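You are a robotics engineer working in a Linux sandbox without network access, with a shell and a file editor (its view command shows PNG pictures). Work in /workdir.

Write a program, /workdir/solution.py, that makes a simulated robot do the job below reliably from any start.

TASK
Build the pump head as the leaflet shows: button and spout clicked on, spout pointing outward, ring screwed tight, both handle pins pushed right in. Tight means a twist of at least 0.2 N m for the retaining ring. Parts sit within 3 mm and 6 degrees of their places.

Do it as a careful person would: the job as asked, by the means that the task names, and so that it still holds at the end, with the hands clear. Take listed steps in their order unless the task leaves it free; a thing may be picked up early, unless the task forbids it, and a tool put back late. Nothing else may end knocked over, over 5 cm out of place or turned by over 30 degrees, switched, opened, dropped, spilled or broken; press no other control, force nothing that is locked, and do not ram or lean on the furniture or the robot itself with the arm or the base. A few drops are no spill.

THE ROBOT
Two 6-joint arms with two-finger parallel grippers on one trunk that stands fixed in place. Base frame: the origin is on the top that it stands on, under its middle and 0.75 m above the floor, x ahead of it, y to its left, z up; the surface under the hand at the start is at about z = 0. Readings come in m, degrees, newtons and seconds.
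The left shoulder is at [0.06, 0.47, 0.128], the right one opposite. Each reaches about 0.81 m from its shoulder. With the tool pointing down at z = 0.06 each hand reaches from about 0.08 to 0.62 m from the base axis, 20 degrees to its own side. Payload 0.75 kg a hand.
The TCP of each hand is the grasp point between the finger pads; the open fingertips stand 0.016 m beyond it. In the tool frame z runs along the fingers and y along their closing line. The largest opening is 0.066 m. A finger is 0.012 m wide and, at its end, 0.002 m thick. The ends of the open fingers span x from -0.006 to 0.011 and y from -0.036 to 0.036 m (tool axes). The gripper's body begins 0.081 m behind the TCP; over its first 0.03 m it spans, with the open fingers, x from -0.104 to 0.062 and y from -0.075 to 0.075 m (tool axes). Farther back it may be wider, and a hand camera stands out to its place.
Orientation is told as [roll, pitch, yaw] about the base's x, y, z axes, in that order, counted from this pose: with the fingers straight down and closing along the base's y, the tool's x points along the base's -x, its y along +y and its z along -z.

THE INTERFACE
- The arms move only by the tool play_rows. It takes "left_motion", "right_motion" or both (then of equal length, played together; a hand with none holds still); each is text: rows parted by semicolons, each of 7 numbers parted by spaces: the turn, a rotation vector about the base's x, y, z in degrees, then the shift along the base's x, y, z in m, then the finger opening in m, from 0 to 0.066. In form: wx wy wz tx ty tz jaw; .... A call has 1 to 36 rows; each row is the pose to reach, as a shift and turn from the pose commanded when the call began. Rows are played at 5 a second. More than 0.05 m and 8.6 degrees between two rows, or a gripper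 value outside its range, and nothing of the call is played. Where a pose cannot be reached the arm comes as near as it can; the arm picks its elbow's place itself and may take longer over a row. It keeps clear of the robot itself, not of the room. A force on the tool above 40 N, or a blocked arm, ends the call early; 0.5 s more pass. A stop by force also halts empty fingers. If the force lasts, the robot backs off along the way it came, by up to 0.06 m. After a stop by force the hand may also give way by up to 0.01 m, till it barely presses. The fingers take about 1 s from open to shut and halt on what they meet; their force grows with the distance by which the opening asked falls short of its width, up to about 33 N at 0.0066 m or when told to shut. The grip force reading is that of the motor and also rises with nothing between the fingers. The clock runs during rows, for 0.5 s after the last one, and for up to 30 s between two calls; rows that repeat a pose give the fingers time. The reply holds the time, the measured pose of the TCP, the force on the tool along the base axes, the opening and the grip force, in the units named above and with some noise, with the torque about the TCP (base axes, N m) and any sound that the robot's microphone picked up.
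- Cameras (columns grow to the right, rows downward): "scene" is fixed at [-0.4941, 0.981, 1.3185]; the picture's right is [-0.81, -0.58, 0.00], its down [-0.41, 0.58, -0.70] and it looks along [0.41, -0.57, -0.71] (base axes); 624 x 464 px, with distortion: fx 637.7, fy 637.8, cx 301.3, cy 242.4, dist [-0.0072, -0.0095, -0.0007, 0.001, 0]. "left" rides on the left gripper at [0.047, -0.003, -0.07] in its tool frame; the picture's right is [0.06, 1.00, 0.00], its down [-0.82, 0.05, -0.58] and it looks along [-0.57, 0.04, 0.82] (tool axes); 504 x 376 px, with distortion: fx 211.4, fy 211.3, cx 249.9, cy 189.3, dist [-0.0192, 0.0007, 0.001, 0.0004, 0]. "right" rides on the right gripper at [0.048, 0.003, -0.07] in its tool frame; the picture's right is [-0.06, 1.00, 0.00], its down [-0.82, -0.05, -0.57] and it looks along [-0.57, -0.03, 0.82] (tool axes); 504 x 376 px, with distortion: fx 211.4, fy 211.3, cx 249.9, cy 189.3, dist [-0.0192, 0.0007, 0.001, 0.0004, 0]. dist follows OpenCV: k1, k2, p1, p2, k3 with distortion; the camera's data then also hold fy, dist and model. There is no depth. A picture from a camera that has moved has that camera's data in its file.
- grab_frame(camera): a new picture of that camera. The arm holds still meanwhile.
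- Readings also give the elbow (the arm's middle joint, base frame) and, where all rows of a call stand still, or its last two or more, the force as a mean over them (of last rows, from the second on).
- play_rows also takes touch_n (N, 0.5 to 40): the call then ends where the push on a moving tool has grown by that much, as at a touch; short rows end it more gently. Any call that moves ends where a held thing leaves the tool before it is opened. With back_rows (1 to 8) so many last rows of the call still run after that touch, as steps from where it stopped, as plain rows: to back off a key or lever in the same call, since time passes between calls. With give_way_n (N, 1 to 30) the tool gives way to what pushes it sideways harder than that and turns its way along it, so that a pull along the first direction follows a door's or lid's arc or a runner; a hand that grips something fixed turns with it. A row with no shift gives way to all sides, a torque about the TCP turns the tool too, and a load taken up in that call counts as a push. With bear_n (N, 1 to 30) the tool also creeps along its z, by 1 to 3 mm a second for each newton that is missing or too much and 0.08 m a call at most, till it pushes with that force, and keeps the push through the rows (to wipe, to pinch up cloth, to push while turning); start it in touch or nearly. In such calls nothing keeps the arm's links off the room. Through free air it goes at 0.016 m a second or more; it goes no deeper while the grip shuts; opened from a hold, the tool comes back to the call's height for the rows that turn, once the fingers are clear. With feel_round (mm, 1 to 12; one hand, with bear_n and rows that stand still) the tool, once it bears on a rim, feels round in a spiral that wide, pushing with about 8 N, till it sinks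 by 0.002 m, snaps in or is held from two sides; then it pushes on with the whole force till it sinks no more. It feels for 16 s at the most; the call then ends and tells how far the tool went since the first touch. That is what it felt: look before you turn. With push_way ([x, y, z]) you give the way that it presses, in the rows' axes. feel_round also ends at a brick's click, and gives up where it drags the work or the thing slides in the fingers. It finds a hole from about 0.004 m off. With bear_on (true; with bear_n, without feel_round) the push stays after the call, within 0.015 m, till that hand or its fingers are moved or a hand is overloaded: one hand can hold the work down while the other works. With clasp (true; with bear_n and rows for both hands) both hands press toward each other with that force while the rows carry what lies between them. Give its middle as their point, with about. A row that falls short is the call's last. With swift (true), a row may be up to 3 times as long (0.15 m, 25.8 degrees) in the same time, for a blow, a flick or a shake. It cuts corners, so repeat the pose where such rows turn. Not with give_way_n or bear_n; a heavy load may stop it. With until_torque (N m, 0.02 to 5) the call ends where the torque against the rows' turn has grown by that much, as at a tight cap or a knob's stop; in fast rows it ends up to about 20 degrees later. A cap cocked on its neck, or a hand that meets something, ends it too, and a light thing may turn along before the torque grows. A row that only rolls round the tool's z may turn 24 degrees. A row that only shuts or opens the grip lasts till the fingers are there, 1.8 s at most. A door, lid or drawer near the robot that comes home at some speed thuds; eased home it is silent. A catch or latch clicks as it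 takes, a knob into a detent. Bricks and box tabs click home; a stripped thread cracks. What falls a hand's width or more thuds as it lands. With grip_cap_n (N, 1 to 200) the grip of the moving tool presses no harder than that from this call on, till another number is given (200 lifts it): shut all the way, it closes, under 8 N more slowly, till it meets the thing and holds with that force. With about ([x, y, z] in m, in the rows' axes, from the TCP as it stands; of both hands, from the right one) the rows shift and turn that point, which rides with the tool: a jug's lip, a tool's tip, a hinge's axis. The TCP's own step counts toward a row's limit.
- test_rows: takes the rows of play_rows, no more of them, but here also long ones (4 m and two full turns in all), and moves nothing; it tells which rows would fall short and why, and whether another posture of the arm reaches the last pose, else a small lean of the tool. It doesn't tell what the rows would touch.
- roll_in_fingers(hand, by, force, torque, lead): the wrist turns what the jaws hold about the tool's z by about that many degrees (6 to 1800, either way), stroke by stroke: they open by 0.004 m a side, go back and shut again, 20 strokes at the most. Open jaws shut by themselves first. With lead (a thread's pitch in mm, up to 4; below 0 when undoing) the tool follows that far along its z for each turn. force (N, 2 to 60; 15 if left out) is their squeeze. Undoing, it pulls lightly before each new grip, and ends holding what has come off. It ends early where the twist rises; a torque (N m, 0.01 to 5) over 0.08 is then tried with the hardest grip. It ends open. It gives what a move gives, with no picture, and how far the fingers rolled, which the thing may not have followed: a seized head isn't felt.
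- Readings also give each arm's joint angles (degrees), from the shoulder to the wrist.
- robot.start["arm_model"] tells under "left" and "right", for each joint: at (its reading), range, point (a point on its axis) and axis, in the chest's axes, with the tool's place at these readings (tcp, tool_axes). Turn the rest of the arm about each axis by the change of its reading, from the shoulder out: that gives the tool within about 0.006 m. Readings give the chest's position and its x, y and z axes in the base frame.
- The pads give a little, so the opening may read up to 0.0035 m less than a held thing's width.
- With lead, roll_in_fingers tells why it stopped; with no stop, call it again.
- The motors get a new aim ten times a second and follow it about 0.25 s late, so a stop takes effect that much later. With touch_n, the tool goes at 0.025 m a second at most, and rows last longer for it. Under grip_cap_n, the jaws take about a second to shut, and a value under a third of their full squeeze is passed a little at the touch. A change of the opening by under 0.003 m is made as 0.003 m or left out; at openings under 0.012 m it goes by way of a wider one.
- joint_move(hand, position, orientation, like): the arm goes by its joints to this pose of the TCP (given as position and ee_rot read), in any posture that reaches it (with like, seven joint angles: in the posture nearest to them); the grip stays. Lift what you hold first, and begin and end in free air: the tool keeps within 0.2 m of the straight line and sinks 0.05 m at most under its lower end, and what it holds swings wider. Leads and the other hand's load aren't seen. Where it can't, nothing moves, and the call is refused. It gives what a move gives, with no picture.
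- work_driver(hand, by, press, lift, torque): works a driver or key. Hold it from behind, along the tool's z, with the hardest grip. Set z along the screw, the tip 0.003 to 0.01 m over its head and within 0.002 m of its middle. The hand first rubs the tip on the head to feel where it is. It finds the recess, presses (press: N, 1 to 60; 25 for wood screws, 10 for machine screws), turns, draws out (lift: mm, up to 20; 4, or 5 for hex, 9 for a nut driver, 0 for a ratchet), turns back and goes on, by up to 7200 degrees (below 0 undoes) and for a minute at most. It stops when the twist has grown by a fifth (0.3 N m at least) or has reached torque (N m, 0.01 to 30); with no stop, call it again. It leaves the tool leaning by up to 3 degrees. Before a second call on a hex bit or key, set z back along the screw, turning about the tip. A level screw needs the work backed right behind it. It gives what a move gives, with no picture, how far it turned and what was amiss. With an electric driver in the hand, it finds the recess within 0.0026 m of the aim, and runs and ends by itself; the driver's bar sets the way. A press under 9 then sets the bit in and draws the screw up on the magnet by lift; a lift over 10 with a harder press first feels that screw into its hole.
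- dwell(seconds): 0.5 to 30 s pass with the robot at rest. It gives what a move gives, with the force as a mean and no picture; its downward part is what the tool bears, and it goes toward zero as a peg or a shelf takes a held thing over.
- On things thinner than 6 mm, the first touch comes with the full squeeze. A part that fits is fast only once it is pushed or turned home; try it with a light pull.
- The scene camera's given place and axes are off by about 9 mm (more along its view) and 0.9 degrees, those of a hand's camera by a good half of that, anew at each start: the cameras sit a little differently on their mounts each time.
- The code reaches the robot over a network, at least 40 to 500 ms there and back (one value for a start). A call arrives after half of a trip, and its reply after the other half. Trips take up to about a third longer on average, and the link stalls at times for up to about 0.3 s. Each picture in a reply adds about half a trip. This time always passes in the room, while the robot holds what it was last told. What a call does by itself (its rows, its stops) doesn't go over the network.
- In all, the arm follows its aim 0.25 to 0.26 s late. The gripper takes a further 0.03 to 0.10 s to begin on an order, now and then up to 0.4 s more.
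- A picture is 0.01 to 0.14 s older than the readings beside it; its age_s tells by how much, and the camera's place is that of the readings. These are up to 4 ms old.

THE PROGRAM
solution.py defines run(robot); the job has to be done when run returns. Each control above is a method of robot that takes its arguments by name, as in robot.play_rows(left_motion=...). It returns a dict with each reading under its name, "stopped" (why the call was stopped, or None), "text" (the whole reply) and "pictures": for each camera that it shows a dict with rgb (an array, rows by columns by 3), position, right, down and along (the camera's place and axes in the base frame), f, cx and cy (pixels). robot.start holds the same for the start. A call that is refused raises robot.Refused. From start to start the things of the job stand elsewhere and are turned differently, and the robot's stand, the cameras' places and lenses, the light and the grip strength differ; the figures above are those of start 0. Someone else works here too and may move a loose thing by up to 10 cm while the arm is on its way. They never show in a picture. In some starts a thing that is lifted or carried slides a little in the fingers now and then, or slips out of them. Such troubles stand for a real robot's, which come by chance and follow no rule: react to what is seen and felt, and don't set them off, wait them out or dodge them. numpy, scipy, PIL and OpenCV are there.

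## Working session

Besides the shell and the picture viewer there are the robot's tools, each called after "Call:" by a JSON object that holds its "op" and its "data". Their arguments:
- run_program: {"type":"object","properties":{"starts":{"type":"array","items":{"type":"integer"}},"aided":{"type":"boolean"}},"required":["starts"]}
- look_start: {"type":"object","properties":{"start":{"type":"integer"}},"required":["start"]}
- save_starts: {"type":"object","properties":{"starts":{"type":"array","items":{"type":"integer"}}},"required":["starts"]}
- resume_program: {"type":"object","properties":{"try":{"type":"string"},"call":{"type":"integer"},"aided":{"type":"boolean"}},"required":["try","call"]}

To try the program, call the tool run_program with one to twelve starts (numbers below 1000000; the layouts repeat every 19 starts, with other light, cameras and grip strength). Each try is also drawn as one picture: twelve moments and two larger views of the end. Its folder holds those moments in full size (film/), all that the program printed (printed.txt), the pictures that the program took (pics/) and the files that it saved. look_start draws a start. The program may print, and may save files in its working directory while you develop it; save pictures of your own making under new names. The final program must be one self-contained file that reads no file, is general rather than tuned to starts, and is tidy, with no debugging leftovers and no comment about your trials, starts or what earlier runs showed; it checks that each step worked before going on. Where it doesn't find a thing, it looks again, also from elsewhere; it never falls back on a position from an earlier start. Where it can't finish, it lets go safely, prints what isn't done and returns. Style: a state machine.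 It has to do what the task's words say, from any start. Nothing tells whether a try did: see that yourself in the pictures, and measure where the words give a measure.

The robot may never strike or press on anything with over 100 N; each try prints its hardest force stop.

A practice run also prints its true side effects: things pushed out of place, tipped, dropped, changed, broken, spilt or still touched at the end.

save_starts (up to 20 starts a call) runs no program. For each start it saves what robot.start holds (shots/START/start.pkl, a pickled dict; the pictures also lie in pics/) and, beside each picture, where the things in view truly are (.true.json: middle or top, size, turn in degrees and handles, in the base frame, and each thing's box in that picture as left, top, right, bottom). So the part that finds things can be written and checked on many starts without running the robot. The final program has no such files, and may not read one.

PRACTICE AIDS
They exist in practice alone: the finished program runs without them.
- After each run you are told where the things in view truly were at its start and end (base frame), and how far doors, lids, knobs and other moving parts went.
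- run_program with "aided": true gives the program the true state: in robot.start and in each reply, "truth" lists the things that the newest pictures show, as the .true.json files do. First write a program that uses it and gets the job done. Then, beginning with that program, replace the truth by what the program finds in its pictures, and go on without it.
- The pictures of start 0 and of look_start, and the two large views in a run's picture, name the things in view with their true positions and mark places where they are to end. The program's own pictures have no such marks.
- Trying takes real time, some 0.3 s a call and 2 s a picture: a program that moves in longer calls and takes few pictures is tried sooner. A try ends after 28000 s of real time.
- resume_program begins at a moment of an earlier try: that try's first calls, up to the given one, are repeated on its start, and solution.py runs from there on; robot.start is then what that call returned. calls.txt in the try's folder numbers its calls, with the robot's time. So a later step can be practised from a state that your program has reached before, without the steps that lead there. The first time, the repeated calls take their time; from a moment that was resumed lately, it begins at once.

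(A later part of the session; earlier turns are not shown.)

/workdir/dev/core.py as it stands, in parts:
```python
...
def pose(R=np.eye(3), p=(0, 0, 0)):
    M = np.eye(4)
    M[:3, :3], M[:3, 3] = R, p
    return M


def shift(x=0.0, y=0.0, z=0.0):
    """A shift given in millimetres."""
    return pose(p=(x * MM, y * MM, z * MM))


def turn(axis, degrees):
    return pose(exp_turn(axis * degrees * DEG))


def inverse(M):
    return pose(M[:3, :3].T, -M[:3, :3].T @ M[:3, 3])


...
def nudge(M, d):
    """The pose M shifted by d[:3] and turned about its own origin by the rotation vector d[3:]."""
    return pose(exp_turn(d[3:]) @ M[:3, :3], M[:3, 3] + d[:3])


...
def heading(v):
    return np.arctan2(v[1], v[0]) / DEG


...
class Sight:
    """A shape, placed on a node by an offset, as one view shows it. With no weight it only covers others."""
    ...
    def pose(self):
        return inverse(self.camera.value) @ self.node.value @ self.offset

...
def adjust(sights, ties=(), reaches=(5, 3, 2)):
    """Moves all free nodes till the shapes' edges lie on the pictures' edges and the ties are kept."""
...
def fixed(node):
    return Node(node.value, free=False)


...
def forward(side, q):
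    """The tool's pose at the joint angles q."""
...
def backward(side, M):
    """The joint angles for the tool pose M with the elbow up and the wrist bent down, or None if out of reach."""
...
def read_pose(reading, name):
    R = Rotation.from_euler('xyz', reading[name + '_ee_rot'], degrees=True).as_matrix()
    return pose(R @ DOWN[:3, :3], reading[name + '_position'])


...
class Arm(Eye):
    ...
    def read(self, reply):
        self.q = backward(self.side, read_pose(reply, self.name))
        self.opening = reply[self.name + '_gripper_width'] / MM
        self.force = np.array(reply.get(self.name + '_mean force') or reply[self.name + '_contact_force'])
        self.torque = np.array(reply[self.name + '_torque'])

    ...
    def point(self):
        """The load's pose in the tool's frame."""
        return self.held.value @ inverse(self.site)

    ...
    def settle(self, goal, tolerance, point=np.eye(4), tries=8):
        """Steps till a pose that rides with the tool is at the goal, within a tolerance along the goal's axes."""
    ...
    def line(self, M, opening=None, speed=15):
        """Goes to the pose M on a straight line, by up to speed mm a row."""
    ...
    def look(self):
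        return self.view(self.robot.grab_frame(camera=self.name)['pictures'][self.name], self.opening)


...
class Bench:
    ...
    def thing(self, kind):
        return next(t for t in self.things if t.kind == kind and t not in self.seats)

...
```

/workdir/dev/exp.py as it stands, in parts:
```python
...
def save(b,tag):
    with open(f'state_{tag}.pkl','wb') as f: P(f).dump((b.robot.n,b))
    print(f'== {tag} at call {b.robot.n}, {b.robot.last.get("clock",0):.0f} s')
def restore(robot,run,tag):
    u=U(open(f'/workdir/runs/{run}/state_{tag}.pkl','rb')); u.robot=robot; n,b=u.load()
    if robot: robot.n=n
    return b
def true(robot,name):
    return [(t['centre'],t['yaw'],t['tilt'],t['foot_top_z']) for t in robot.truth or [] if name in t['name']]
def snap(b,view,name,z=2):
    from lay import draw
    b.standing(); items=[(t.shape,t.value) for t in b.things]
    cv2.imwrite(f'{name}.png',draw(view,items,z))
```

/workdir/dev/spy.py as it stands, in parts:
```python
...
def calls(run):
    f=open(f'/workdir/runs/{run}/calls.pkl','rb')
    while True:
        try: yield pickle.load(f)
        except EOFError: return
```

```bash
cd /workdir && cat src/55_search.py src/75_grips.py
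```

```text
# ------------------------------------------------------------------------------------ finding the parts

LAYERS = (4 + 8 * np.arange(7)) * MM
UPSIDE_DOWN, ON_SIDE = turn(EX, 180), turn(EY, 90)
RESTS = {                                                    # the ways in which each part can lie
    'tray': [np.eye(4)], 'housing': [np.eye(4)], 'handle': [np.eye(4)],
    'bellows': [np.eye(4), ON_SIDE, turn(EY, 156)], 'ring': [np.eye(4), UPSIDE_DOWN],
    'button': [np.eye(4), UPSIDE_DOWN], 'valve': [np.eye(4), UPSIDE_DOWN, turn(EY, 73), turn(EY, 99)],
    'pin': [ON_SIDE, turn(EY, 80), UPSIDE_DOWN], 'spout': [np.eye(4), turn(EX, 90), turn(EX, -90)],
    'spring': [np.eye(4), ON_SIDE],
}
CRADLES = {                                                  # where the tray is shaped to hold a part
    'pin': [shift(36, y, 16) @ turn(EX, 90) for y in (-46.5, 28.5)], 'valve': [shift(-35, -75, 9)],
    'spout': [shift(-12, 65, 10.5) @ turn(EZ, 180)], 'spring': [shift(-35, -10, 8)],
}
ROBOT = [(0, 0, 0.05), (0.045, 0.47, 0.105), (0.045, -0.47, 0.105)]   # its three feet: x, y, radius
ROUND = {'valve', 'spring', 'bellows', 'button', 'ring', 'pin'}


class Thing(Node):
    """The tray or a part, where it was last seen."""

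    def __init__(self, kind, M):
        super().__init__(M)
        self.kind, self.shape, self.score = kind, SHAPES[kind], 0.0

    def centre(self):
        return apply(self.value, self.shape.centre)

    def dots(self):
        return apply(self.value, self.shape.dots)

    def spun(self, degrees):
        """Its pose if it were turned about the upright through its middle."""
        return pose(p=self.centre()) @ turn(EZ, degrees) @ pose(p=-self.centre()) @ self.value

    def lowest(self):
        return apply(self.value, self.shape.corners)[:, 2].min()

    def resting(self, loose=10):
        """The tie that keeps it near where it is, and level on the mat if it stands there on a flat side."""
        level = pose(exp_turn(np.cross(self.value[:3, 2], EZ) * np.sign(self.value[2, 2]))) @ self.value
        level[:3, 3] = self.value[:3, 3]
        if abs(self.value[2, 2]) < 0.99 or self.kind == 'spout':
            return tie(self, self.value.copy(), [loose, loose, 4, 8, 8, 15])
        on_mat = self.lowest() < 4 * MM or self.shape.radius > 0.04
        level[2, 3] -= apply(level, self.shape.corners)[:, 2].min() * on_mat
        return tie(self, level, [loose, loose, 0.7 if on_mat else 4, 0.4, 0.4, 15])


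def cells(points):
    """The rows and columns of the plan's cells under some points."""
    index = np.round((points[..., :2] - PLAN[0, 0]) / CELL).astype(int)
    return tuple(np.moveaxis(np.clip(index, 0, np.array(PLAN.shape[:2]) - 1), -1, 0))


def disc(radius):
    return cv2.getStructuringElement(cv2.MORPH_ELLIPSE, (2 * int(radius / CELL) + 1,) * 2)


def footprint(thing):
    """1 in the plan's cells under a thing, else 0."""
    outline = cv2.convexHull(np.stack(cells(apply(thing.value, thing.shape.corners))[::-1], 1).astype(np.int32))
    return cv2.fillConvexPoly(np.zeros(PLAN.shape[:2], np.uint8), outline, 1)


def layers(views, paints, known, heights=LAYERS):
    """How well each cell of each layer suits each of the paints, by all views in which no known thing hides it."""
    total = np.zeros((len(heights),) + PLAN.shape[:2] + (len(paints) + 1,), np.float32)
    for view in views:
        C = inverse(view.camera.value)
        hiding = [t.shape.triangles(C @ t.value)[(t.shape.paint == PAINTS.index('white')) | (t.kind != 'tray')]
                  for t in known]
        weight = view.beside(np.vstack([view.covers] + hiding)) * ramp(view.steepness(), 0.45, 1) ** 2
        image = np.dstack([view.paints()[..., paints] * weight[..., None], 255 * weight])
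        for layer, height in zip(total, heights):
            layer += view.plan(image, height)
    return (total[..., :-1] + 3) / (total[..., -1:] + 10)


def open_ground(views, known):
    """1 in the cells that are not under the robot, the leaflet or anything else large and unknown."""
    blocked = (layers(views, [PAINTS.index('green')], [], [0])[0, ..., 0] < 0.5).astype(np.uint8)
    for thing in known:
        blocked &= 1 - footprint(thing)
    blocked = cv2.morphologyEx(blocked, cv2.MORPH_OPEN, np.ones((61, 61), np.uint8))
    for x, y, radius in ROBOT:
        blocked[np.hypot(*(PLAN - [x, y]).T).T < radius] = 1
    return 1 - blocked


def guesses(kind, views, known, allowed):
    """For each way to lie, the poses at which a part's paints best fill its shape and end at its outline."""
    shape = SHAPES[kind]
    paints, paint = np.unique(shape.paint[shape.dot_face], return_inverse=True)
    volume = layers(views, paints, known)
    steps = np.array(volume.strides) // volume.itemsize
    likely = (volume[..., np.bincount(paint).argmax()] > 0.35).any(0).astype(np.uint8)
    places = cv2.dilate(likely, disc(0.04 if kind in ('handle', 'ring', 'spout') else 0.01)) & allowed
    stride = 4 if kind == 'tray' else 2 if shape.radius > 0.02 else 1
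    rows, columns = np.array(np.nonzero(places[::stride, ::stride])) * stride
    raised = sum((footprint(t)[rows, columns] for t in known if t.kind == 'tray'), 0 * rows)
    spots = np.c_[PLAN[rows, columns], raised * 8 * MM]
    flat = np.c_[raised, rows, columns] @ steps[:3]
    for rest in RESTS[kind] if len(rows) else []:
        spins, poses, scores = 1 if kind in ROUND and abs(rest[2, 2]) > 0.99 else 24, [], []
        for yaw in np.arange(spins) * 360 / spins:
            M = turn(EZ, yaw) @ rest
            M[:3, 3] = -apply(M, shape.centre) * [1, 1, 0] - apply(M, shape.corners)[:, 2].min() * EZ
            inner = apply(M, shape.dots)
            halo = inner + 9 * MM * unit(shape.normals[shape.dot_face] @ M[:3, :3].T * [1, 1, 0])
            clear = shape.few[cKDTree(inner[:, :2]).query(halo[shape.few, :2])[0] > 7 * MM]
            filled = []
            for points, k in ((inner, shape.few), (halo, clear)):
                layer = np.abs(points[k, 2:] - LAYERS[:-1]).argmin(1)
                offsets = np.c_[layer, np.round(points[k, :2] / CELL).astype(int), paint[k]] @ steps
                filled.append(volume.take(flat[:, None] + offsets, mode='clip').mean(1))
            poses.append(M)
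            scores.append(filled[0] - 0.8 * filled[1])
        scores, yaws = np.array(scores), np.arange(spins) * 360 / spins
        for _ in range(6 if spins == 1 or shape.radius > 0.04 else 14):
            i, j = np.unravel_index(scores.argmax(), scores.shape)
            yield scores[i, j], pose(p=spots[j]) @ poses[i]
            alike = abs((yaws - yaws[i] + 180) % 360 - 180) < 25
            scores[np.ix_(alike, np.linalg.norm(spots - spots[j], axis=1) < 0.6 * shape.radius)] = -1


def find(kind, views, known, allowed):
    """The likeliest place of a part, tried against the pictures' edges; None if there is none."""
    free = allowed * np.prod([1 - footprint(t) for t in known if t.kind not in ('tray', 'handle')], 0, np.uint8)
    trials = [(0.2 * filling - 0.08 * (kind != 'spout' and abs(M[2, 2] - RESTS[kind][0][2, 2]) > 0.3), M)
              for filling, M in guesses(kind, views, known, free)]
    trials += [(0.15, tray.value @ M) for tray in known if tray.kind == 'tray' for M in CRADLES.get(kind, [])]
    tried, fitted = [], []
    for liking, M in trials:
        thing = Thing(kind, M)
        sights = sights_of(thing, views, known)
        if sights and all(t.kind != kind or np.linalg.norm(t.centre() - thing.centre()) > 0.012 for t in known):
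            shifts = grid((6, 1.5), (6, 1.5), (3 * (kind in ('pin', 'spout')), 3)) * MM
            tried.append((slide(sights, [M], shifts) + liking, liking, sights))
    for _, liking, sights in sorted(tried, key=lambda t: -t[0])[:6]:
        thing = sights[0].node
        tilt = angle(thing.value[:3, 2], EZ)
        adjust(sights, [thing.resting()])
        thing.score = mean_score(sights)
        odd = ramp(abs(thing.lowest() / MM - 5), 6.5, 12) + ramp(abs(angle(thing.value[:3, 2], EZ) - tilt), 12, 22)
        fitted.append((thing.score + liking - 0.3 * odd, thing))
        thing.notes = 0, fitted[-1][0]
    find.last = [t for _, t in sorted(fitted, key=lambda t: -t[0])]
    return max(fitted, key=lambda t: t[0])[1] if fitted else None


def fixed(node):
    return Node(node.value, free=False)


def sights_of(thing, views, others, most=4):
    """The sights of a thing in the nearest views that show it, followed by those of what may cover it there."""
    def seen(view):
        uv = view.project(apply(inverse(view.camera.value), thing.dots()[thing.shape.few]))
        return sample(view.free, uv[None]).mean() / np.linalg.norm(view.camera.value[:3, 3] - thing.centre())

    views = sorted((view for view in views if seen(view) > 1), key=lambda view: -seen(view))[:most]
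    near = [t for t in others if t is not thing and np.linalg.norm(t.centre() - thing.centre()) < 0.1 + t.shape.radius]
    return [Sight(view, t.shape, t, weight=float(t is thing), camera=fixed(view.camera))
            for t in [thing] + near for view in views]


def slide(sights, poses, shifts, blur=1.5):
    """Puts the first sight's node at the pose and shift that the edges support best; returns that support."""
    node, best = sights[0].node, (-1, None)
    for node.value in poses:
        support, count = np.zeros(len(shifts)), 10
        for sight, others in covering(sights):
            M, directions = sight.pose(), sight.trace(others, spacing=4)
            k = sight.trust == 1
            if k.any():
                edges = apply(M, sight.points[k]), directions[k] @ M[:3, :3].T
                support += k.sum() * sight.view.support(*edges, shifts @ sight.camera.value[:3, :3], blur)
                count += k.sum()
        if support.max() / count > best[0]:
            best = support.max() / count, pose(p=shifts[support.argmax()]) @ node.value
    node.value = best[1]
    return best[0]


def bundle(views, things, reaches=(5, 3, 2)):
    """Fits the things, the cameras and the joints' errors to all views at once."""
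    sights = []
    for view, thing in itertools.product(views, things):
        centre = apply(inverse(view.camera.value), thing.centre())
        if np.linalg.norm(centre) < 0.45 and angle(centre, EZ) < 62:
            sights.append(Sight(view, thing.shape, thing))
    eyes = dict.fromkeys(view.eye for view in views)
    ties = [view.eye.hold(view, [0.7, 0.7, 0.7, 0.12, 0.12, 0.12]) for view in views]
    ties += [eye.usual_errors() for eye in eyes] + [thing.resting(30) for thing in things]
    ties += [tie(eye.mount, eye.fingers_mount, [0.3, 0.3, 0.5, 0.25, 0.25, 0.25]) for eye in eyes]
    adjust(sights, ties, reaches)
    return mean_score(sights)
# ---------------------------------------------------------------------------------------------- grips

PAD_X, TIP_Z = 2.5, 16                                       # the middle and the end of the pads in the tool's frame
HAND_BOXES = np.array([[(28, -26, -101), (78, 26, -58)], [(-104, -75, -200), (62, 75, -81)]])   # camera, body
SPINS = np.arange(0, 360, 15)
LEANS = [0, 10, -10, 20, -20]
PITCHES = LEANS + [s * a for a in range(30, 181, 15) for s in (1, -1)]
ACROSS = [s * (90 + a) for a in (0, 12, -12, 25, -25) for s in (1, -1)]


class Grip:
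    """A way to take a part: the pads close on a site whose z is a cylinder's axis, and reach past it by a depth."""

    def __init__(self, site, width, depth, spin, pitch):
        self.site, self.width = site @ turn(EZ, spin), width
        self.held = shift(PAD_X, 0, TIP_Z - depth) @ inverse(turn(EY, pitch) @ DOWN)     # the site in the tool's frame
        self.tool = self.site @ inverse(self.held)                                       # the tool in the part's frame


def grips(site, width, depth, spins=SPINS, pitches=LEANS):
    return [Grip(site, width, depth, spin, pitch) for spin in spins for pitch in pitches]


GRIPS = {
    'housing': grips(shift(z=50), 53.6, 3.5),
    'valve': grips(shift(z=29), 9.8, 4, pitches=PITCHES),
    'spring': grips(shift(z=29), 23, 4, pitches=PITCHES),
    'bellows': grips(shift(z=42.5), 11, 3.3) + grips(shift(z=28), 47.8, 5, pitches=PITCHES[3:]),
    'button': grips(shift(z=11), 40, 5, pitches=PITCHES),
    'ring': grips(shift(z=11), 59.8, 6, pitches=PITCHES),
    'handle': grips(shift(-69.9, 0, 8), 12.6, 4.5, spins=(90, 270)),
    'pin': grips(shift(z=30.5), 12.6, 4, pitches=ACROSS + [180, 135, -135]),
    'spout': grips(shift(z=27), 16.8, 5, spins=(0, 180))
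             + sum((grips(shift(x, 0, 26.8) @ ON_SIDE, 8.6, 3, np.arange(0, 360, 5), (90, -90)) for x in (19, 27)), []),
}


def box_gap(points, box):
    return np.maximum(box[0] - points, points - box[1]).max(1)


def box_corners(box):
    return np.array(list(itertools.product(*box.T)))


def clearance(M, dots, shut, opened, load=None):
    """How many mm the hand at pose M, its fingers between two openings, keeps from the mat and from some dots."""
    boxes = [*HAND_BOXES] + ([] if load is None else [load])
    tips = box_corners(np.array([(-2, -opened / 2 - 2, TIP_Z), (8, opened / 2 + 2, TIP_Z)]))
    least = apply(M, np.vstack([tips, *map(box_corners, boxes)]) * MM)[:, 2].min() / MM
    points = apply(inverse(M), dots) / MM
    x, y, back = points[:, 0], abs(points[:, 1]), TIP_Z - points[:, 2]
    fingers = np.max([-back, back - 97, 0.94 * (-2 - 0.36 * back - x), x - 8 - 0.2 * back,
                      0.92 * (y - opened / 2 - 2 - 0.43 * back), shut / 2 + 0.1 * back - y], 0)
    return min(gaps.min(initial=least) for gaps in [fingers] + [box_gap(points, box) for box in boxes])


def strain(arm, M):
    """How awkward a pose is for an arm, from 0 up; None if it is out of reach."""
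    q = arm.joints(M)
    if q is None:
        return None
    room = np.minimum(q - LOWEST, HIGHEST - q) / DEG
    return np.sum(ramp(room, np.array([3, 5, 25, 30, 15, 25]), 0)) + (angle(M[:3, 2], -EZ) / 30) ** 2 + 0.5 * levers(q)[1]
```

```bash
cd /workdir && cat src/80_bench.py src/85_hands.py dev/exp.py dev/spy.py solution.py build.py dev/lay.py dev/mont.py
```

```text
# ------------------------------------------------------------------------------------------ the bench

SURVEY = [(0, 220, 200, -120, 15), (15, 200, 240, -30, -10), (40, 280, 240, 0, -10), (70, 440, 240, -30, -10),
          (65, 420, 220, 50, 0), (40, 360, 220, -70, 10), (25, 250, 200, 100, 15)]
PARK = 5, 240, 240
LARGE = ['tray', 'housing', 'handle', 'ring', 'button', 'bellows']
SMALL = ['valve', 'pin', 'pin', 'spout', 'spring']


class Lost(Trouble):
    """A thing is not where it was thought to be."""

    def __init__(self, thing):
        super().__init__(f'the {thing.kind} is not where it was')
        self.thing = thing


class Bench:
    """The two arms and the things before them."""

    def __init__(self, robot):
        self.robot, self.things, self.seats = robot, [], {}
        self.arms = left, right = [Arm(robot, name) for name in SIDES]
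        left.other, right.other = right, left
        self.ground, self.scenery = np.ones(PLAN.shape[:2], np.uint8), np.zeros((0, 3))

    def thing(self, kind):
        return next(t for t in self.things if t.kind == kind and t not in self.seats)

    def standing(self):
        """The things that no hand holds, with the fitted ones brought along with the housing."""
        for thing, seat in self.seats.items():
            thing.value = self.thing('housing').value @ seat
        return [t for t in self.things if all(t not in self.carried(arm) for arm in self.arms)]

    def group(self, thing):
        return [thing, *self.seats] if thing.kind == 'housing' else [thing]

    def carried(self, arm):
        return self.group(arm.load) if arm.load else []

    def obstacles(self, near=None, but=()):
        """Dots on all that a hand has to keep clear of; dense only about one place, if one is given."""
        dots = np.vstack([t.dots() for t in self.standing() if t not in but] + [self.scenery[:0]])
        if near is None:
            return np.vstack([dots[::5], self.scenery])
        away = np.linalg.norm(dots[:, :2] - near[:2], axis=1)
        scenery = self.scenery[np.linalg.norm(self.scenery[:, :2] - near[:2], axis=1) < 0.25]
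        return np.vstack([dots[away < 0.07], dots[(away >= 0.07) & (away < 0.22)][::8], scenery])

    # ---- looking

    def survey(self):
        """Looks the bench over with both hand cameras, finds how the arms are off and where the things lie."""
        views = []
        for arm in self.arms:
            arm.swing(arm.joints(polar(arm.side, *PARK)))
        for arm in self.arms:
            own = [arm.view(self.robot.start['pictures'][arm.name], OPEN)]
            for place in SURVEY:
                arm.swing(arm.joints(polar(arm.side, *place)))
                own.append(arm.look())
            arm.swing(arm.joints(polar(arm.side, *PARK)))
            arm.find_mount(own)
            views += own
        line_up(views)
        self.views = views
        self.things = []
        for kinds, reaches in ((LARGE, (6, 4, 3)), (SMALL, (3, 2))):
            for kind in kinds:
                thing = find(kind, views, self.things, cv2.erode(self.ground, disc(0.01)))
                self.things += [thing] if thing else []
                if kind == 'tray':
                    self.ground = open_ground(views, self.things)
            bundle(views, self.things, reaches)
        self.ground = open_ground(views, self.things)
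        self.scenery = scenery(self.ground)

    def fit(self, thing, views, reach=12, turns=(0, -6, 6, -12, 12)):
        """Fits a thing to some views near where it was; raises Lost if it is not there."""
        before, covers = thing.value, self.standing() + [t for arm in self.arms for t in self.carried(arm)]
        sights = sights_of(thing, views, covers)
        if sights and reach:
            upright = thing.kind in ROUND and abs(before[2, 2]) > 0.9
            slide(sights, [thing.spun(a) for a in turns[:1 if upright else None]],
                  grid((reach, 1), (reach, 1), (0, 1)) * MM)
        if sights:
            self.standing()
            adjust(sights, [thing.resting()], (4, 2, 2))
        thing.score, thing.paint = mean_score(sights), painted(sights)
        if thing.score < 0.22 or thing.paint < 0.35:
            thing.value = before
            raise Lost(thing)

    def fit_load(self, arm, view):
        """Finds how the load sits in the fingers; raises Lost if it is not there."""
        thing, held, offset = arm.load, arm.held, inverse(arm.site)
        sights = [Sight(view, t.shape, held, offset @ self.seats.get(t, np.eye(4)), float(t is thing), fixed(arm.mount))
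                  for t in self.carried(arm)]
        results, start = [], held.value
        for turns, reach in (((0,), 0), (range(-24, 25, 6), 10)):
            held.value = start
            slide(sights, [nudge(start, np.r_[0, 0, 0, EY * a * DEG]) for a in turns], grid((reach, 1), (0, 1), (reach, 1)) * MM)
            adjust(sights, [tie(held, held.value.copy(), [1, 0.4, 1, 1, 3, 1])], (4, 2, 2))
            results.append((mean_score(sights) - 0.04 * (reach > 0), painted(sights), held.value))
        thing.score, thing.paint, held.value = max(results, key=lambda r: r[0])
        thing.value = arm.pose() @ arm.point()
        if thing.paint < 0.35:
            raise Lost(thing)

    # ---- moving

    def load_box(self, arm):
        if arm.load:
            corners = np.vstack([apply(arm.point() @ self.seats.get(t, np.eye(4)), t.shape.corners)
                                 for t in self.carried(arm)]) / MM
            return np.array([corners.min(0), corners.max(0)])

    def travel(self, arm, M, opening=None):
        """Takes the hand to a pose, no higher over the things on its way than it has to go."""
        goal, dots, load = arm.joints(M), self.obstacles(), self.load_box(arm)
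        if goal is None:
            raise Trouble(f'the {arm.name} arm cannot reach there')
        widths = min(arm.opening, opening or OPEN), max(arm.opening, opening or 0)

        def room(q):
            return clearance(arm.tool(q), dots, *widths, load)

        needed = min(14, room(arm.q) - 1, room(goal) - 1)
        for height in (0, 60, 80, 100, 120, 145, 170, 210, 260):
            corners = [raised(arm, arm.pose(), height), raised(arm, M, height), goal]
            if all(q is not None for q in corners):
                path = joint_path([arm.q] + corners)
                if all(room(q) >= needed and room((q + r) / 2) >= needed for q, r in zip(path, [arm.q] + path)):
                    return arm.swing(*corners, opening=opening)
        raise Trouble(f'the {arm.name} arm finds no clear way')

    def park(self, arm):
        M = polar(arm.side, *PARK)
        if distance(arm.pose(), M) > 40:
            self.travel(arm, M)


def painted(sights):
    """How well the pictures show a shape's paints where it should be in view, from 0 to 1."""
    found = [np.zeros(1)]
    for sight, others in covering(sights):
        shape, M, view = sight.shape, sight.pose(), sight.view
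        points = apply(M, shape.dots[shape.few])
        seen = view.shows(points, [shape.triangles(M)] + others)
        columns, rows = view.project(points[seen]).round().astype(int).T
        found.append(view.paints()[rows, columns, shape.paint[shape.dot_face[shape.few[seen]]]] / 255)
    return np.concatenate(found).mean()


def raised(arm, M, height):
    """The joint readings for the pose M lifted to a height in mm, leaning outward if it has to; else None."""
    outward = unit((M[:3, 3] - SHOULDER * [1, arm.side, 1]) * [1, 1, 0])
    for lean in (0, 8, 16, 25, 35):
        q = arm.joints(nudge(M, np.r_[EZ * max(0, height * MM - M[2, 3]), np.cross(outward, EZ) * lean * DEG]))
        if q is not None:
            return q


def scenery(ground):
    """Dots on the robot's column and on a slope, as steep as the leaflet, that rises over all unknown ground."""
    depth = cv2.distanceTransform(1 - ground, cv2.DIST_L2, 3)[::5, ::5] * CELL
    k = (depth > 0) & (depth < 0.15) & (PLAN[::5, ::5, 0] > -0.08)
    column = [(*at[:2], z) for at in circle(ROBOT[0][2], 16) for z in np.arange(0, 0.4, 0.015)]
    return np.vstack([np.c_[PLAN[::5, ::5][k], 0.02 + 1.5 * depth[k]], column])
# ------------------------------------------------------------------------------- taking and setting down

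def wide(grip):
    """The opening with which a grip is approached."""
    return min(OPEN, grip.width + 12)


class Hands(Bench):
    """Plans and makes the moves with which things are taken, carried and set down."""

    def cost(self, arm, M, grip, dots, opened):
        """How awkward and how cramped a grip is with the tool at pose M; None if it will not do."""
        awkward = strain(arm, M)
        if awkward is not None:
            room = clearance(M, dots, grip.width, opened)
            return awkward + 2 * ramp(room, 7, 0) ** 2 if room > 0.3 else None

    def takings(self, thing):
        """The ways to take a thing where it lies, easiest first: cost, arm and grip."""
        dots = self.obstacles(thing.centre(), self.group(thing))
        options = [(self.cost(arm, thing.value @ grip.tool, grip, dots, wide(grip)), arm, grip)
                   for grip in self.grips(thing) if (thing.value @ grip.tool)[2, 2] < -0.6 for arm in self.arms]
        return sorted((option for option in options if option[0] is not None), key=lambda option: option[0])

    def grips(self, thing):
        return GRIPS[thing.kind]

    def plan(self, thing, goals, takings):
        """The easiest way to bring a thing to one of some poses with one grip: cost, arm, grip and goal; or None."""
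        dots, best = self.obstacles(apply(goals[0], thing.shape.centre), self.group(thing)), None
        for first, arm, grip in takings:
            for goal in goals if best is None or first < best[0] else []:
                M = goal @ grip.tool
                second = self.cost(arm, M, grip, dots, grip.width + 4) if M[2, 2] < -0.6 else None
                if second is not None and (best is None or first + 2 * second < best[0]):
                    best = first + 2 * second, arm, grip, goal
        return best

    def take(self, arm, thing, grip):
        """Looks at a thing from close by, closes the fingers on it and checks that they hold it."""
        self.park(arm.other)
        views, opened = [], wide(grip)
        for back, reach in ((50, 25), (22, 4)):
            M = thing.value @ grip.tool @ shift(z=-back)
            arm.line(M) if views else self.travel(arm, M, opened)
            views.append(arm.look())
            self.fit(thing, views, reach)
            self.square(arm, thing, grip, M)
        arm.settle(thing.value @ grip.tool @ shift(z=-14), [1.2, 1, 3, 2, 2, 3], tries=3)
        arm.line(thing.value @ grip.tool, speed=5)
        arm.settle(thing.value @ grip.tool, [1, 1, 0.8, 2, 2, 3], tries=4)
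        arm.grip(0)
        if abs(arm.opening + 1.5 - grip.width) > 3.5:
            width = arm.opening
            arm.grip(opened)
            arm.line(arm.pose() @ shift(z=-40))
            raise Trouble(f'the fingers closed to {width:.1f} mm on the {thing.kind}')
        miss = gap(inverse(arm.pose()) @ thing.value @ grip.site, grip.held)
        arm.load, arm.site, arm.held = thing, grip.site, Node(nudge(grip.held, miss * [1, 0, 1, 0, 1, 0]))
        arm.line(shift(z=22) @ arm.pose(), speed=6)
        self.fit_load(arm, arm.look())

    def square(self, arm, thing, grip, M):
        """Turns a round thing's pose about its own axis, which no picture can tell, to suit the tool's pose M."""
        if thing.kind in ROUND:
            thing.value = thing.value @ turn(EZ, gap(inverse(thing.value) @ M, grip.tool)[5] / DEG)

    def let_go(self, arm, wider=8):
        """Opens the fingers and draws them back from the load."""
        arm.load.value = arm.pose() @ arm.point()
        arm.load = None
        arm.grip(min(OPEN, arm.opening + 1.5 + wider))
        arm.line(arm.pose() @ shift(z=-30), speed=8)

    def set_down(self, arm, goal):
        """Stands the load on the mat."""
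        self.travel(arm, shift(z=18) @ goal @ inverse(arm.point()))
        self.fit_load(arm, arm.look())
        arm.line(shift(z=-1.5) @ goal @ inverse(arm.point()), speed=4)
        self.let_go(arm)
"Dev only: checkpoints and reports for experiments."
import sys,time,io,os,glob; from core import *; from spy import *; import core
class P(pickle.Pickler):
    def persistent_id(s,o): return 'robot' if isinstance(o,Spy) else 'world' if o is WORLD else None
class U(pickle.Unpickler):
    def persistent_load(s,k): return s.robot if k=='robot' else WORLD
def save(b,tag):
    with open(f'state_{tag}.pkl','wb') as f: P(f).dump((b.robot.n,b))
    print(f'== {tag} at call {b.robot.n}, {b.robot.last.get("clock",0):.0f} s')
def restore(robot,run,tag):
    u=U(open(f'/workdir/runs/{run}/state_{tag}.pkl','rb')); u.robot=robot; n,b=u.load()
    if robot: robot.n=n
    return b
def true(robot,name):
    return [(t['centre'],t['yaw'],t['tilt'],t['foot_top_z']) for t in robot.truth or [] if name in t['name']]
def snap(b,view,name,z=2):
    from lay import draw
    b.standing(); items=[(t.shape,t.value) for t in b.things]
    cv2.imwrite(f'{name}.png',draw(view,items,z))
"Dev only: wraps the robot, logging all calls."
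import pickle,time,numpy as np
np.set_printoptions(precision=2,suppress=True,linewidth=200)
class Spy:
    def __init__(s,robot,n=0): s.robot=robot; s.start=robot.start; s.Refused=robot.Refused; s.n=n; s.log=open('calls.pkl','wb'); s.truth=robot.start.get('truth'); s.last=robot.start
    def __getattr__(s,name):
        def call(**k):
            s.n+=1; r=getattr(s.robot,name)(**k)
            if r.get('truth'): s.truth=r['truth']
            s.last=r; pickle.dump((s.n,name,k,r),s.log); s.log.flush(); return r
        return call
def calls(run):
    f=open(f'/workdir/runs/{run}/calls.pkl','rb')
    while True:
        try: yield pickle.load(f)
        except EOFError: return
import sys; sys.path.insert(0,'/workdir/dev')
from exp import *
def run(robot):
    robot=Spy(robot); b=Hands(robot); t=time.process_time(); b.survey(); print([(t.kind,round(t.score,2)) for t in b.things],time.process_time()-t)
    save(b,'survey')
    h=b.thing('housing'); c=h.value[:3,3]/MM
    goals=[shift(c[0]-10,0,0)@turn(EZ,a) for a in (0,180)]
    cost,arm,grip,goal=b.plan(h,goals,b.takings(h)); print(cost,arm.name)
    b.take(arm,h,grip); print('held',arm.opening,h.score,h.paint,gap(arm.held.value,grip.held)/UNITS,arm.force)
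    b.set_down(arm,goal); v=arm.look(); b.fit(h,[v]); print(h.score,h.paint,gap(h.value,goal)/UNITS,true(robot,'housing')); snap(b,v,'housing')
    save(b,'housing')
    th=b.thing('valve'); goals=[h.value@shift(z=8)@turn(EZ,a) for a in SPINS]
    t=time.process_time(); cost,arm,grip,goal=b.plan(th,goals,b.takings(th)); print(cost,arm.name,time.process_time()-t)
    b.take(arm,th,grip); print('held',arm.opening,th.score,th.paint,gap(arm.held.value,grip.held)/UNITS,true(robot,'valve'))
    b.travel(arm,shift(z=60)@goal@inverse(arm.point())); v=arm.look(); b.fit_load(arm,v); b.fit(h,[v]); print(h.score,h.paint,th.score,gap(arm.held.value,grip.held)/UNITS,true(robot,'valve')); snap(b,v,'valve')
    save(b,'valve')
import glob,sys
def text(upto='99'): return '\n\n\n'.join(open(f).read().strip('\n') for f in sorted(glob.glob('/workdir/src/*.py')) if f.split('/')[-1][:2]<=upto)+'\n'
if __name__=='__main__':
    open('/workdir/dev/core.py','w').write(text())
    if 'final' in sys.argv: open('/workdir/solution.py','w').write(text())
"Loads a layout's recorded pictures as views, with the true poses of the parts."
from core import *; from data import load; from mont import *
import pickle
np.set_printoptions(precision=2,suppress=True,linewidth=200)
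def start(s): return pickle.load(open(f'/workdir/shots/{s}/start.pkl','rb'))
def views_of(s,close=True):
    st=start(s); eyes={h:Eye(h,st) for h in SIDES}; V=[]
    for e in load(s):
        if e['kind']!='pic' or not close and not (e['name']=='start' or e['name'].startswith('survey')): continue
        v=eyes[e['hand']].view(e['pic'],e['read'][e['hand']+'_gripper_width']/MM); v.name=e['hand'][0]+' '+e['name']; v.truth=e['truth'] or []; V.append(v)
    for h,eye in eyes.items(): eye.sc=eye.find_mount([v for v in V if v.eye is eye][:4])
    return eyes,V
def truth_of(s):
    import json
    out={}
    for t in json.load(open(f'/workdir/shots/{s}/pics/000_scene.true.json'))['things']: out.setdefault(t['name'],[]).append(t)
    return out
def draw(view,items,z=2,g=0.6,crop=None):
    im=cv2.resize((255*(view.rgb[:,:,::-1]/255.)**g).astype(np.uint8),None,fx=z,fy=z,interpolation=cv2.INTER_CUBIC)
    C=inverse(view.camera.value); items=[(s,C@M) for s,M in items]; tr=[s.triangles(M) for s,M in items]
    for i,(s,M) in enumerate(items):
        e,t,c=view.outline(s,M,tr[:i]+tr[i+1:],max(1.2,5/z))
        if not len(e): continue
        uv=(view.project(apply(M,s.on_edges(e,t)[0]))+0.5)*z-0.5
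        for p,cc in zip(uv,c): cv2.circle(im,(int(round(p[0]*8)),int(round(p[1]*8))),6,(0,0,255) if cc else (0,255,255),-1,cv2.LINE_AA,3)
    if crop is not None:
        P,n=crop; c=(view.project(apply(C,P))+0.5)*z-0.5; im=cv2.getRectSubPix(im,(n,n),(float(round(c[0])),float(round(c[1]))))
    return im
import models
NAMED={'air valve':'valve','pump spring':'spring','pump bellows':'bellows','pump button':'button','retaining ring':'ring'}
def true_parts(s,truth=None):
    "name -> pose, as far as the truth tells"
    T={}
    if truth is None:
        for c in ('scene','left','right'):
            import json
            for t in json.load(open(f'/workdir/shots/{s}/pics/000_{c}.true.json'))['things']:
                if not any(np.allclose(t['centre'],u['centre'],atol=0.003) for u in T.get(t['name'],[])): T.setdefault(t['name'],[]).append(t)
    else:
        for t in truth: T.setdefault(t['name'],[]).append(t)
    P={}
    for n,k in NAMED.items():
        for t in T.get(n,[]):
            if t['tilt']<3: P[k]=pose(p=t['centre'][:2]+[max(t['foot_top_z'][0],0)])
    for t in T.get('pump housing',[]): P['housing']=pose(p=t['centre'][:2]+[0])@turn(EZ,t['yaw']-90)@shift(-0.4)
    for t in T.get('carrying handle',[]): P['handle']=pose(p=t['centre'][:2]+[0])@turn(EZ,t['yaw']-90)@shift(33)
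    pins=sorted(T.get('handle pin',[]),key=lambda t:t['centre'][1])
    for i,t in enumerate(pins): P[f'pin{i}']=pose(p=t['centre'])@turn(EX,90)@shift(z=-17.5)
    if len(pins)==2 and s!=9: P['tray']=pose(p=[pins[0]['centre'][0]-0.035,pins[0]['centre'][1]+0.064,0])
    return P,T
import sys,cv2,numpy as np,glob
def montage(ims,cols,labels=None):
    h=max(i.shape[0] for i in ims); w=max(i.shape[1] for i in ims)
    rows=(len(ims)+cols-1)//cols; out=np.zeros((rows*h,cols*w,3),np.uint8)
    for k,i in enumerate(ims):
        y,x=k//cols*h,k%cols*w; out[y:y+i.shape[0],x:x+i.shape[1]]=i
        if labels: cv2.putText(out,labels[k],(x+4,y+14),0,0.45,(0,255,255),1)
    return out
def gamma(im,g): return (255*(im/255.)**g).astype(np.uint8)
```

```bash
cd /workdir/dev && export OMP_NUM_THREADS=1 OPENBLAS_NUM_THREADS=1 && cat > s1.py <<'E'
from exp import *
import sys
run,lo,hi=sys.argv[1],int(sys.argv[2]),int(sys.argv[3])
prev={}
for n,name,k,r in calls(run):
    if name!='play_rows': continue
    h='left' if 'left_motion' in k else 'right'; side=SIDES[h]
    q=backward(side,read_pose(r,h))
    if lo<=n<=hi:
        rows=k[h+'_motion'].split(';')
        print(n,h,len(rows),'q',q/DEG,'dq',(q-prev.get(h,q))/DEG,'p',np.array(r[h+'_position'])/MM,'F',r[h+'_contact_force'],'w',r[h+'_gripper_width'],r['stopped'])
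    prev[h]=q
E
python3 s1.py 017_start2 84 101; cat ../runs/017_start2/calls.txt | sed -n 84,101p | cut -c1-200
```

```text
85 right 6 q [49.82 54.59 35.75 -2.9  83.54  6.51] dq [-0.25  2.54  0.85  0.07 -3.22 -0.39] p [455.  -17.8  53.2] F [-3.4, -4.1, -2.6] w 0.0219 None
87 right 5 q [49.94 54.64 35.33 -2.93 83.52  6.44] dq [ 0.12  0.05 -0.42 -0.03 -0.03 -0.08] p [455.1 -15.9  55.1] F [-9.7, -13.0, -2.6] w 0.0219 None
88 right 5 q [49.87 54.57 35.44 -2.89 83.17  6.68] dq [-0.07 -0.07  0.11  0.04 -0.34  0.24] p [456.1 -15.6  55.3] F [3.3, 3.2, 1.2] w 0.0219 None
89 right 5 q [49.85 54.7  35.79 -2.89 82.8   6.78] dq [-0.02  0.13  0.35 -0.   -0.38  0.1 ] p [456.2 -15.8  52.1] F [-9.8, -12.5, -3.0] w 0.0219 None
90 right 8 q [49.84 56.92 35.59 -2.87 81.56  6.43] dq [-0.02  2.22 -0.2   0.02 -1.23 -0.35] p [457.3 -14.6  30.3] F [-6.6, -8.6, -3.2] w 0.0219 None
91 right 5 q [49.84 57.13 33.71 -2.7  83.12  6.64] dq [ 0.01  0.21 -1.88  0.17  1.56  0.21] p [457.5 -13.4  38. ] F [-8.3, -9.8, -2.2] w 0.0219 None
92 right 5 q [49.83 56.97 33.91 -3.11 82.92  6.59] dq [-0.01 -0.16  0.2  -0.41 -0.2  -0.05] p [458.8 -14.2  38.7] F [1.3, -0.4, 0.3] w 0.0219 None
93 right 5 q [49.86 57.31 33.14 -2.98 83.44  6.37] dq [ 0.03  0.34 -0.78  0.13  0.52 -0.21] p [458.5 -13.4  39.3] F [-10.8, -13.7, -2.3] w 0.0219 None
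94 right 5 q [49.84 57.41 32.62 -2.81 83.84  6.61] dq [-0.02  0.11 -0.52  0.17  0.4   0.23] p [458.4 -13.   40.9] F [6.7, 7.3, 2.7] w 0.0219 None
95 right 3 q [49.9  57.63 31.91 -2.9  84.45  6.65] dq [ 0.06  0.22 -0.71 -0.09  0.61  0.04] p [458.2 -12.8  42.4] F [-4.0, -5.4, 1.1] w 0.0085 None
96 right 8 q [50.04 60.07 23.47 -2.99 90.66  6.57] dq [ 0.14  2.44 -8.44 -0.09  6.21 -0.07] p [458.5 -10.7  61.4] F [3.2, 5.5, 0.5] w 0.0085 None
98 right 12 q [51.28 46.93 40.19 -2.56 81.26 -2.37] dq [  1.25 -13.15  16.72   0.42  -9.4   -8.95] p [442.   -7.6 109.1] F [13.6, 16.6, 1.5] w 0.0085 None
99 right 12 q [  61.9    37.44   56.27    5.19   91.06 -101.12] dq [ 10.62  -9.48  16.08   7.75   9.8  -98.74] p [285.5  -9.4 112.4] F [7.9, 14.0, -0.5] w 0.0085 None
100 right 8 q [  63.53   36.73   58.75    6.16   92.03 -115.87] dq [  1.63  -0.72   2.48   0.98   0.96 -14.75] p [263.6 -13.  107.4] F [0.7, 0.6, -0.9] w 0.0085 None
84 184.9 s grab_frame
85 186.8 s play_rows
86 186.9 s grab_frame
87 188.5 s play_rows
88 190.1 s play_rows
89 191.7 s play_rows
90 193.9 s play_rows
91 195.5 s play_rows
92 197.1 s play_rows
93 198.7 s play_rows
94 200.2 s play_rows
95 202.0 s play_rows
96 204.2 s play_rows
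97 204.3 s grab_frame
98 207.6 s play_rows
99 210.5 s play_rows
100 212.9 s play_rows
101 213.0 s grab_frame
```

```bash
cd /workdir/dev && export OMP_NUM_THREADS=1 OPENBLAS_NUM_THREADS=1 && cat > s2.py <<'E'
from exp import *
for run in ('017_start2','017_start4','017_start8'):
    for n,name,k,r in calls(run):
        if r.get('truth'): T=r['truth']
    for t in T:
        if t['name'] in ('air valve','pump housing'): print(run,t)
E
python3 s2.py; cat > s3.py <<'E'
from exp import *
import sys
run,lo,hi,h=sys.argv[1],int(sys.argv[2]),int(sys.argv[3]),sys.argv[4]
side=SIDES[h]
b=restore(None,run,sys.argv[5]); arm=[a for a in b.arms if a.name==h][0]; n0=int(sys.argv[6])
C=forward(side,arm.aim); print('learnt',arm.learnt/DEG)
for n,name,k,r in calls(run):
    if name!='play_rows' or n<=n0 or h+'_motion' not in k: continue
    rows=np.array([[float(x) for x in row.split()] for row in k[h+'_motion'].split(';')])
    aims=[backward(side,nudge(C,np.r_[x[3:6],x[:3]*DEG])) for x in rows]
    C=nudge(C,np.r_[rows[-1,3:6],rows[-1,:3]*DEG])
    q=backward(side,read_pose(r,h))
    if lo<=n<=hi: print(n,'q',q/DEG,'push-q',(aims[-2]-q)/DEG,'rest-q',(aims[-1]-q)/DEG)
E
python3 s3.py 017_start2 84 101 right housing 75
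```

```text
017_start2 {'name': 'pump housing', 'centre': [0.26, -0.004, 0.027], 'size': [0.112, 0.151, 0.054], 'yaw': 90.0, 'tilt': 0, 'foot_top_z': [0.0, 0.054]}
017_start2 {'name': 'air valve', 'centre': [0.261, -0.004, 0.08], 'size': [0.016, 0.016, 0.034], 'yaw': -75.0, 'tilt': 1, 'foot_top_z': [0.063, 0.097]}
017_start4 {'name': 'pump housing', 'centre': [0.246, -0.002, 0.027], 'size': [0.112, 0.151, 0.054], 'yaw': 88.0, 'tilt': 0, 'foot_top_z': [0.0, 0.054]}
017_start4 {'name': 'air valve', 'centre': [0.241, -0.002, 0.088], 'size': [0.016, 0.016, 0.034], 'yaw': -14.0, 'tilt': 6, 'foot_top_z': [0.07, 0.105]}
017_start8 {'name': 'pump housing', 'centre': [0.163, 0.002, 0.027], 'size': [0.112, 0.151, 0.054], 'yaw': -88.0, 'tilt': 0, 'foot_top_z': [0.0, 0.054]}
017_start8 {'name': 'air valve', 'centre': [0.163, 0.001, 0.084], 'size': [0.016, 0.016, 0.034], 'yaw': -42.0, 'tilt': 1, 'foot_top_z': [0.066, 0.101]}
learnt [[0. 0. 0. 0. 0. 0.]
 [0. 0. 0. 0. 0. 0.]]
85 q [49.82 54.59 35.75 -2.9  83.54  6.51] push-q [-0.13 -1.07  0.94  0.29 -0.82 -0.25] rest-q [ 0.04 -2.62  0.44  0.17 -0.57 -0.05]
87 q [49.94 54.64 35.33 -2.93 83.52  6.44] push-q [ 0.08 -1.84  1.23  0.32 -1.36 -0.17] rest-q [-0.09 -1.84  0.73  0.2  -1.11  0.03]
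88 q [49.87 54.57 35.44 -2.89 83.17  6.68] push-q [-0.2  -1.73  1.13  0.33 -1.04 -0.01] rest-q [-0.04 -1.73  0.58  0.19 -0.74 -0.21]
89 q [49.85 54.7  35.79 -2.89 82.8   6.78] push-q [-0.18 -1.93  1.01  0.37 -0.87 -0.5 ] rest-q [-0.02 -1.93  0.41  0.21 -0.52 -0.33]
90 q [49.84 56.92 35.59 -2.87 81.56  6.43] push-q [-0.06 -1.54  1.92  0.37 -1.52 -0.23] rest-q [-0.03 -3.1   1.27  0.2  -1.12 -0.02]
91 q [49.84 57.13 33.71 -2.7  83.12  6.64] push-q [-0.13 -2.02 -0.1   0.22 -0.13 -0.05] rest-q [-0.04 -2.02  0.55  0.04 -0.53 -0.25]
92 q [49.83 56.97 33.91 -3.11 82.92  6.59] push-q [-0.18 -1.65  0.57  0.26 -0.41 -0.41] rest-q [-0.03 -1.65 -0.03  0.45 -0.05 -0.21]
93 q [49.86 57.31 33.14 -2.98 83.44  6.37] push-q [-0.14 -2.15  1.7   0.49 -1.15 -0.22] rest-q [-0.05 -2.15  1.09  0.36 -0.81  0.01]
94 q [49.84 57.41 32.62 -2.81 83.84  6.61] push-q [-0.19 -1.92  1.65  0.39 -1.11 -0.01] rest-q [-0.03 -1.92  0.98  0.22 -0.73 -0.23]
95 q [49.9  57.63 31.91 -2.9  84.45  6.65] push-q [-0.09 -2.14  1.69  0.31 -1.34 -0.26] rest-q [-0.09 -2.14  1.69  0.31 -1.34 -0.26]
96 q [50.04 60.07 23.47 -2.99 90.66  6.57] push-q [-0.16 -1.87  1.85  0.26 -1.06 -0.23] rest-q [-0.16 -3.44  2.57  0.25 -1.5  -0.11]
98 q [51.28 46.93 40.19 -2.56 81.26 -2.37] push-q [-0.45 -3.17 -0.11  0.25 -0.38  3.2 ] rest-q [-0.03 -3.51  0.48  0.54  0.04 -0.64]
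99 q [  61.9    37.44   56.27    5.19   91.06 -101.12] push-q [-0.45 -2.08 -1.53 -0.16  0.56  5.73] rest-q [ 0.22 -2.62 -0.6   0.3   1.25 -0.4 ]
100 q [  63.53   36.73   58.75    6.16   92.03 -115.87] push-q [ 0.02 -0.28 -0.26  0.25  0.35 -0.2 ] rest-q [ 0.02 -1.69 -0.97  0.25  0.79  0.  ]
```

```bash
cd /workdir && cat > solution.py <<'E'
import sys; sys.path.insert(0,'/workdir/dev')
from exp import *
def rel(robot,name):
    a=true(robot,name); h=true(robot,'housing')
    return (np.array(a[0][0][:2])-h[0][0][:2])/MM, a[0][2], a[0][3] if a and h else None
def run(robot):
    s=os.getcwd().split('start')[-1]
    robot=Spy(robot); b=restore(robot,f'017_start{s}','valve')
    arm=[a for a in b.arms if a.load][0]; h=b.thing('housing'); th=arm.load
    seat=inverse(h.value)@arm.pose()@arm.point(); seat=turn(EZ,heading(seat[:3,0]))
    for k,z in enumerate((40,22,22,22)):
        goal=h.value@shift(z=z)@seat
        arm.line(goal@inverse(arm.point()),speed=8) if k<2 else None
        n=robot.n; m=arm.settle(goal,[.4,.4,1,1,1,5],arm.point())
        v=arm.look(); H=arm.held.value; hv=h.value
        sights=[Sight(v,th.shape,arm.held,inverse(arm.site),1,fixed(arm.mount))]
        adjust(sights,[tie(arm.held,H.copy(),[.5,.3,.5,1,3,1])],(3,2)); th.value=arm.pose()@arm.point()
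        b.fit(h,[v],0)
        print(z,robot.n-n,round(m,2),'held',gap(arm.held.value,H)/UNITS,'hous',gap(h.value,hv)/UNITS,round(h.score,2),'rel',gap(inverse(h.value)@th.value,seat)/UNITS,rel(robot,'valve'))
        snap(b,v,f'al{k}',3)
    save(b,'aligned')
    r=robot.play_rows(**{arm.name+'_motion':';'.join(['0 0 0 0 0 0 0']*3)},bear_n=10,feel_round=4); print(r['text'])
    arm.read(r); v=arm.look(); th.value=arm.pose()@arm.point(); snap(b,v,'in',3); print(gap(inverse(h.value)@th.value,seat)/UNITS,rel(robot,'valve'))
    r=robot.play_rows(**{arm.name+'_motion':';'.join(['0 0 0 0 0 0 0']*3)}); print(r['text'])
E
```

```text
(no output)
```

Call:
{"op": "resume_program", "data": {"try": "017_start8", "call": 93, "aided": true}}

```text
start 8: the program ran to its end; ended at 285 s after 34 calls; force stops 0; side effects: pump valve is still touched; picture: runs/018_start8/film.png
truly, at the start (base frame, m): pump housing middle [0.174, -0.013, 0.027], turned -75.0 degrees; air valve middle [0.321, -0.116, 0.017], turned -165.0 degrees; pump spring middle [0.267, 0.091, 0.017], turned -73.0 degrees; pump bellows middle [0.353, 0.015, 0.023], turned -76.0 degrees; carrying handle middle [0.363, -0.315, 0.008], turned 34.0 degrees; handle pin middle [0.266, 0.246, 0.016], turned 93.0 degrees; handle pin middle [0.266, 0.171, 0.016], turned 93.0 degrees; pump button middle [0.25, -0.155, 0.009], turned 173.0 degrees; retaining ring middle [0.209, -0.311, 0.01], turned 26.0 degrees; pouring spout middle [0.182, 0.279, 0.015], turned 151.0 degrees; leaflet middle [0.521, 0.03, 0.133], turned -92.0 degrees
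truly, at the end (base frame, m): pump housing middle [0.169, -0.001, 0.027], turned -88.0 degrees; air valve middle [0.17, -0.002, 0.031], turned -45.0 degrees; pump spring middle [0.267, 0.091, 0.017], turned -73.0 degrees; pump bellows middle [0.353, 0.015, 0.023], turned -76.0 degrees; carrying handle middle [0.363, -0.315, 0.008], turned 34.0 degrees; handle pin middle [0.266, 0.246, 0.016], turned 93.0 degrees; handle pin middle [0.266, 0.171, 0.016], turned 93.0 degrees; retaining ring middle [0.209, -0.311, 0.01], turned 26.0 degrees; pouring spout middle [0.182, 0.279, 0.015], turned 151.0 degrees; leaflet middle [0.521, 0.03, 0.133], turned -92.0 degrees
2] 0.48 rel [ 1.77 -0.2  38.89  0.1  -0.09  0.01] (array([-2.,  0.]), 0, [0.039, 0.073])
22 2 0.96 held [-0.15  0.02 -0.09  0.07  0.19 -0.02] hous [-0.75 -0.61  0.16 -0.09  0.13 -0.14] 0.44 rel [-0.55 -0.06 21.16 -0.05  0.42  0.43] (array([0., 0.]), 0, [0.022, 0.056])
22 9 1.64 held [-0.1   0.02 -0.05  0.1   0.11 -0.03] hous [-0.65  1.06 -0.76 -0.22  0.15 -0.3 ] 0.36 rel [-0.46  0.41 22.29 -0.59  0.69  0.02] (array([1., 0.]), 0, [0.022, 0.056])
22 9 0.82 held [-0.04  0.04 -0.    0.06 -0.11 -0.02] hous [-0.55  0.1   0.56  0.26 -0.18  0.27] 0.43 rel [-0.3  -0.09 21.14 -0.46  0.3  -2.14] (array([0., 0.]), 0, [0.022, 0.056])
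== aligned at call 124, 0 s
clock: 282.4
left_position: [0.2992, 0.4481, 0.2373]
left_ee_rot: [0.2, 0.1, -5.1]
left_contact_force: [0.0, 0.4, 0.1]
left_mean force: [-0.01, -0.05, -0.02]
left_torque: [0.02, 0.03, 0.0]
left_gripper_width: 0.0659
left_grip_force: 0.0
left_joint angles: [5.4, -22.4, 0.0, 110.7, -0.2, 91.8, 0.2]
left_elbow: [0.0008, 0.4759, 0.4281]
right_position: [0.17, -0.0048, 0.0559]
right_ee_rot: [-1.9, -10.8, 177.4]
right_contact_force: [2.6, 12.1, 11.3]
right_mean force: [0.4, 1.27, 10.67]
right_torque: [-0.14, 0.12, 0.06]
right_gripper_width: 0.0084
right_grip_force: 33.1
right_joint angles: [72.1, 29.5, 0.0, 81.5, 11.6, 70.3, -109.2]
right_elbow: [0.1209, -0.2801, 0.3601]
right joints allow a turn about the tool's z of: [280.0, -60.0]
the right tool went since the first touch: [0.0098, -0.0059, 0.0]
chest position: [0.0001, 0.0002, 0.1279]
chest axes: [[1.0, 0.0, 0.0001], [0.0, 1.0, 0.0], [-0.0001, 0.0, 1.0]]
[-8.17  2.64 13.48 -2.49  0.19 -2.12] (array([1., 0.]), 2, [0.014, 0.048])
clock: 284.4
left_position: [0.2992, 0.4481, 0.2373]
left_ee_rot: [0.2, 0.1, -5.1]
left_contact_force: [-0.5, -0.7, -0.7]
left_mean force: [0.3, 0.13, 0.13]
left_torque: [-0.01, 0.0, 0.02]
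left_gripper_width: 0.0659
left_grip_force: 0.1
left_joint angles: [5.4, -22.4, 0.0, 110.7, -0.2, 91.8, 0.2]
left_elbow: [0.0008, 0.4759, 0.4281]
right_position: [0.1699, -0.0051, 0.0559]
right_ee_rot: [-1.9, -10.8, 177.4]
right_contact_force: [2.2, 10.6, 11.6]
right_mean force: [2.1, 11.6, 11.64]
right_torque: [-0.09, 0.05, 0.04]
right_gripper_width: 0.0084
right_grip_force: 33.6
right_joint angles: [72.1, 29.5, 0.0, 81.6, 11.6, 70.3, -109.2]
right_elbow: [0.1209, -0.2801, 0.3601]
right joints allow a turn about the tool's z of: [280.0, -60.0]
chest position: [0.0001, 0.0002, 0.1279]
chest axes: [[1.0, 0.0, 0.0001], [0.0, 1.0, 0.0], [-0.0001, 0.0, 1.0]]
```

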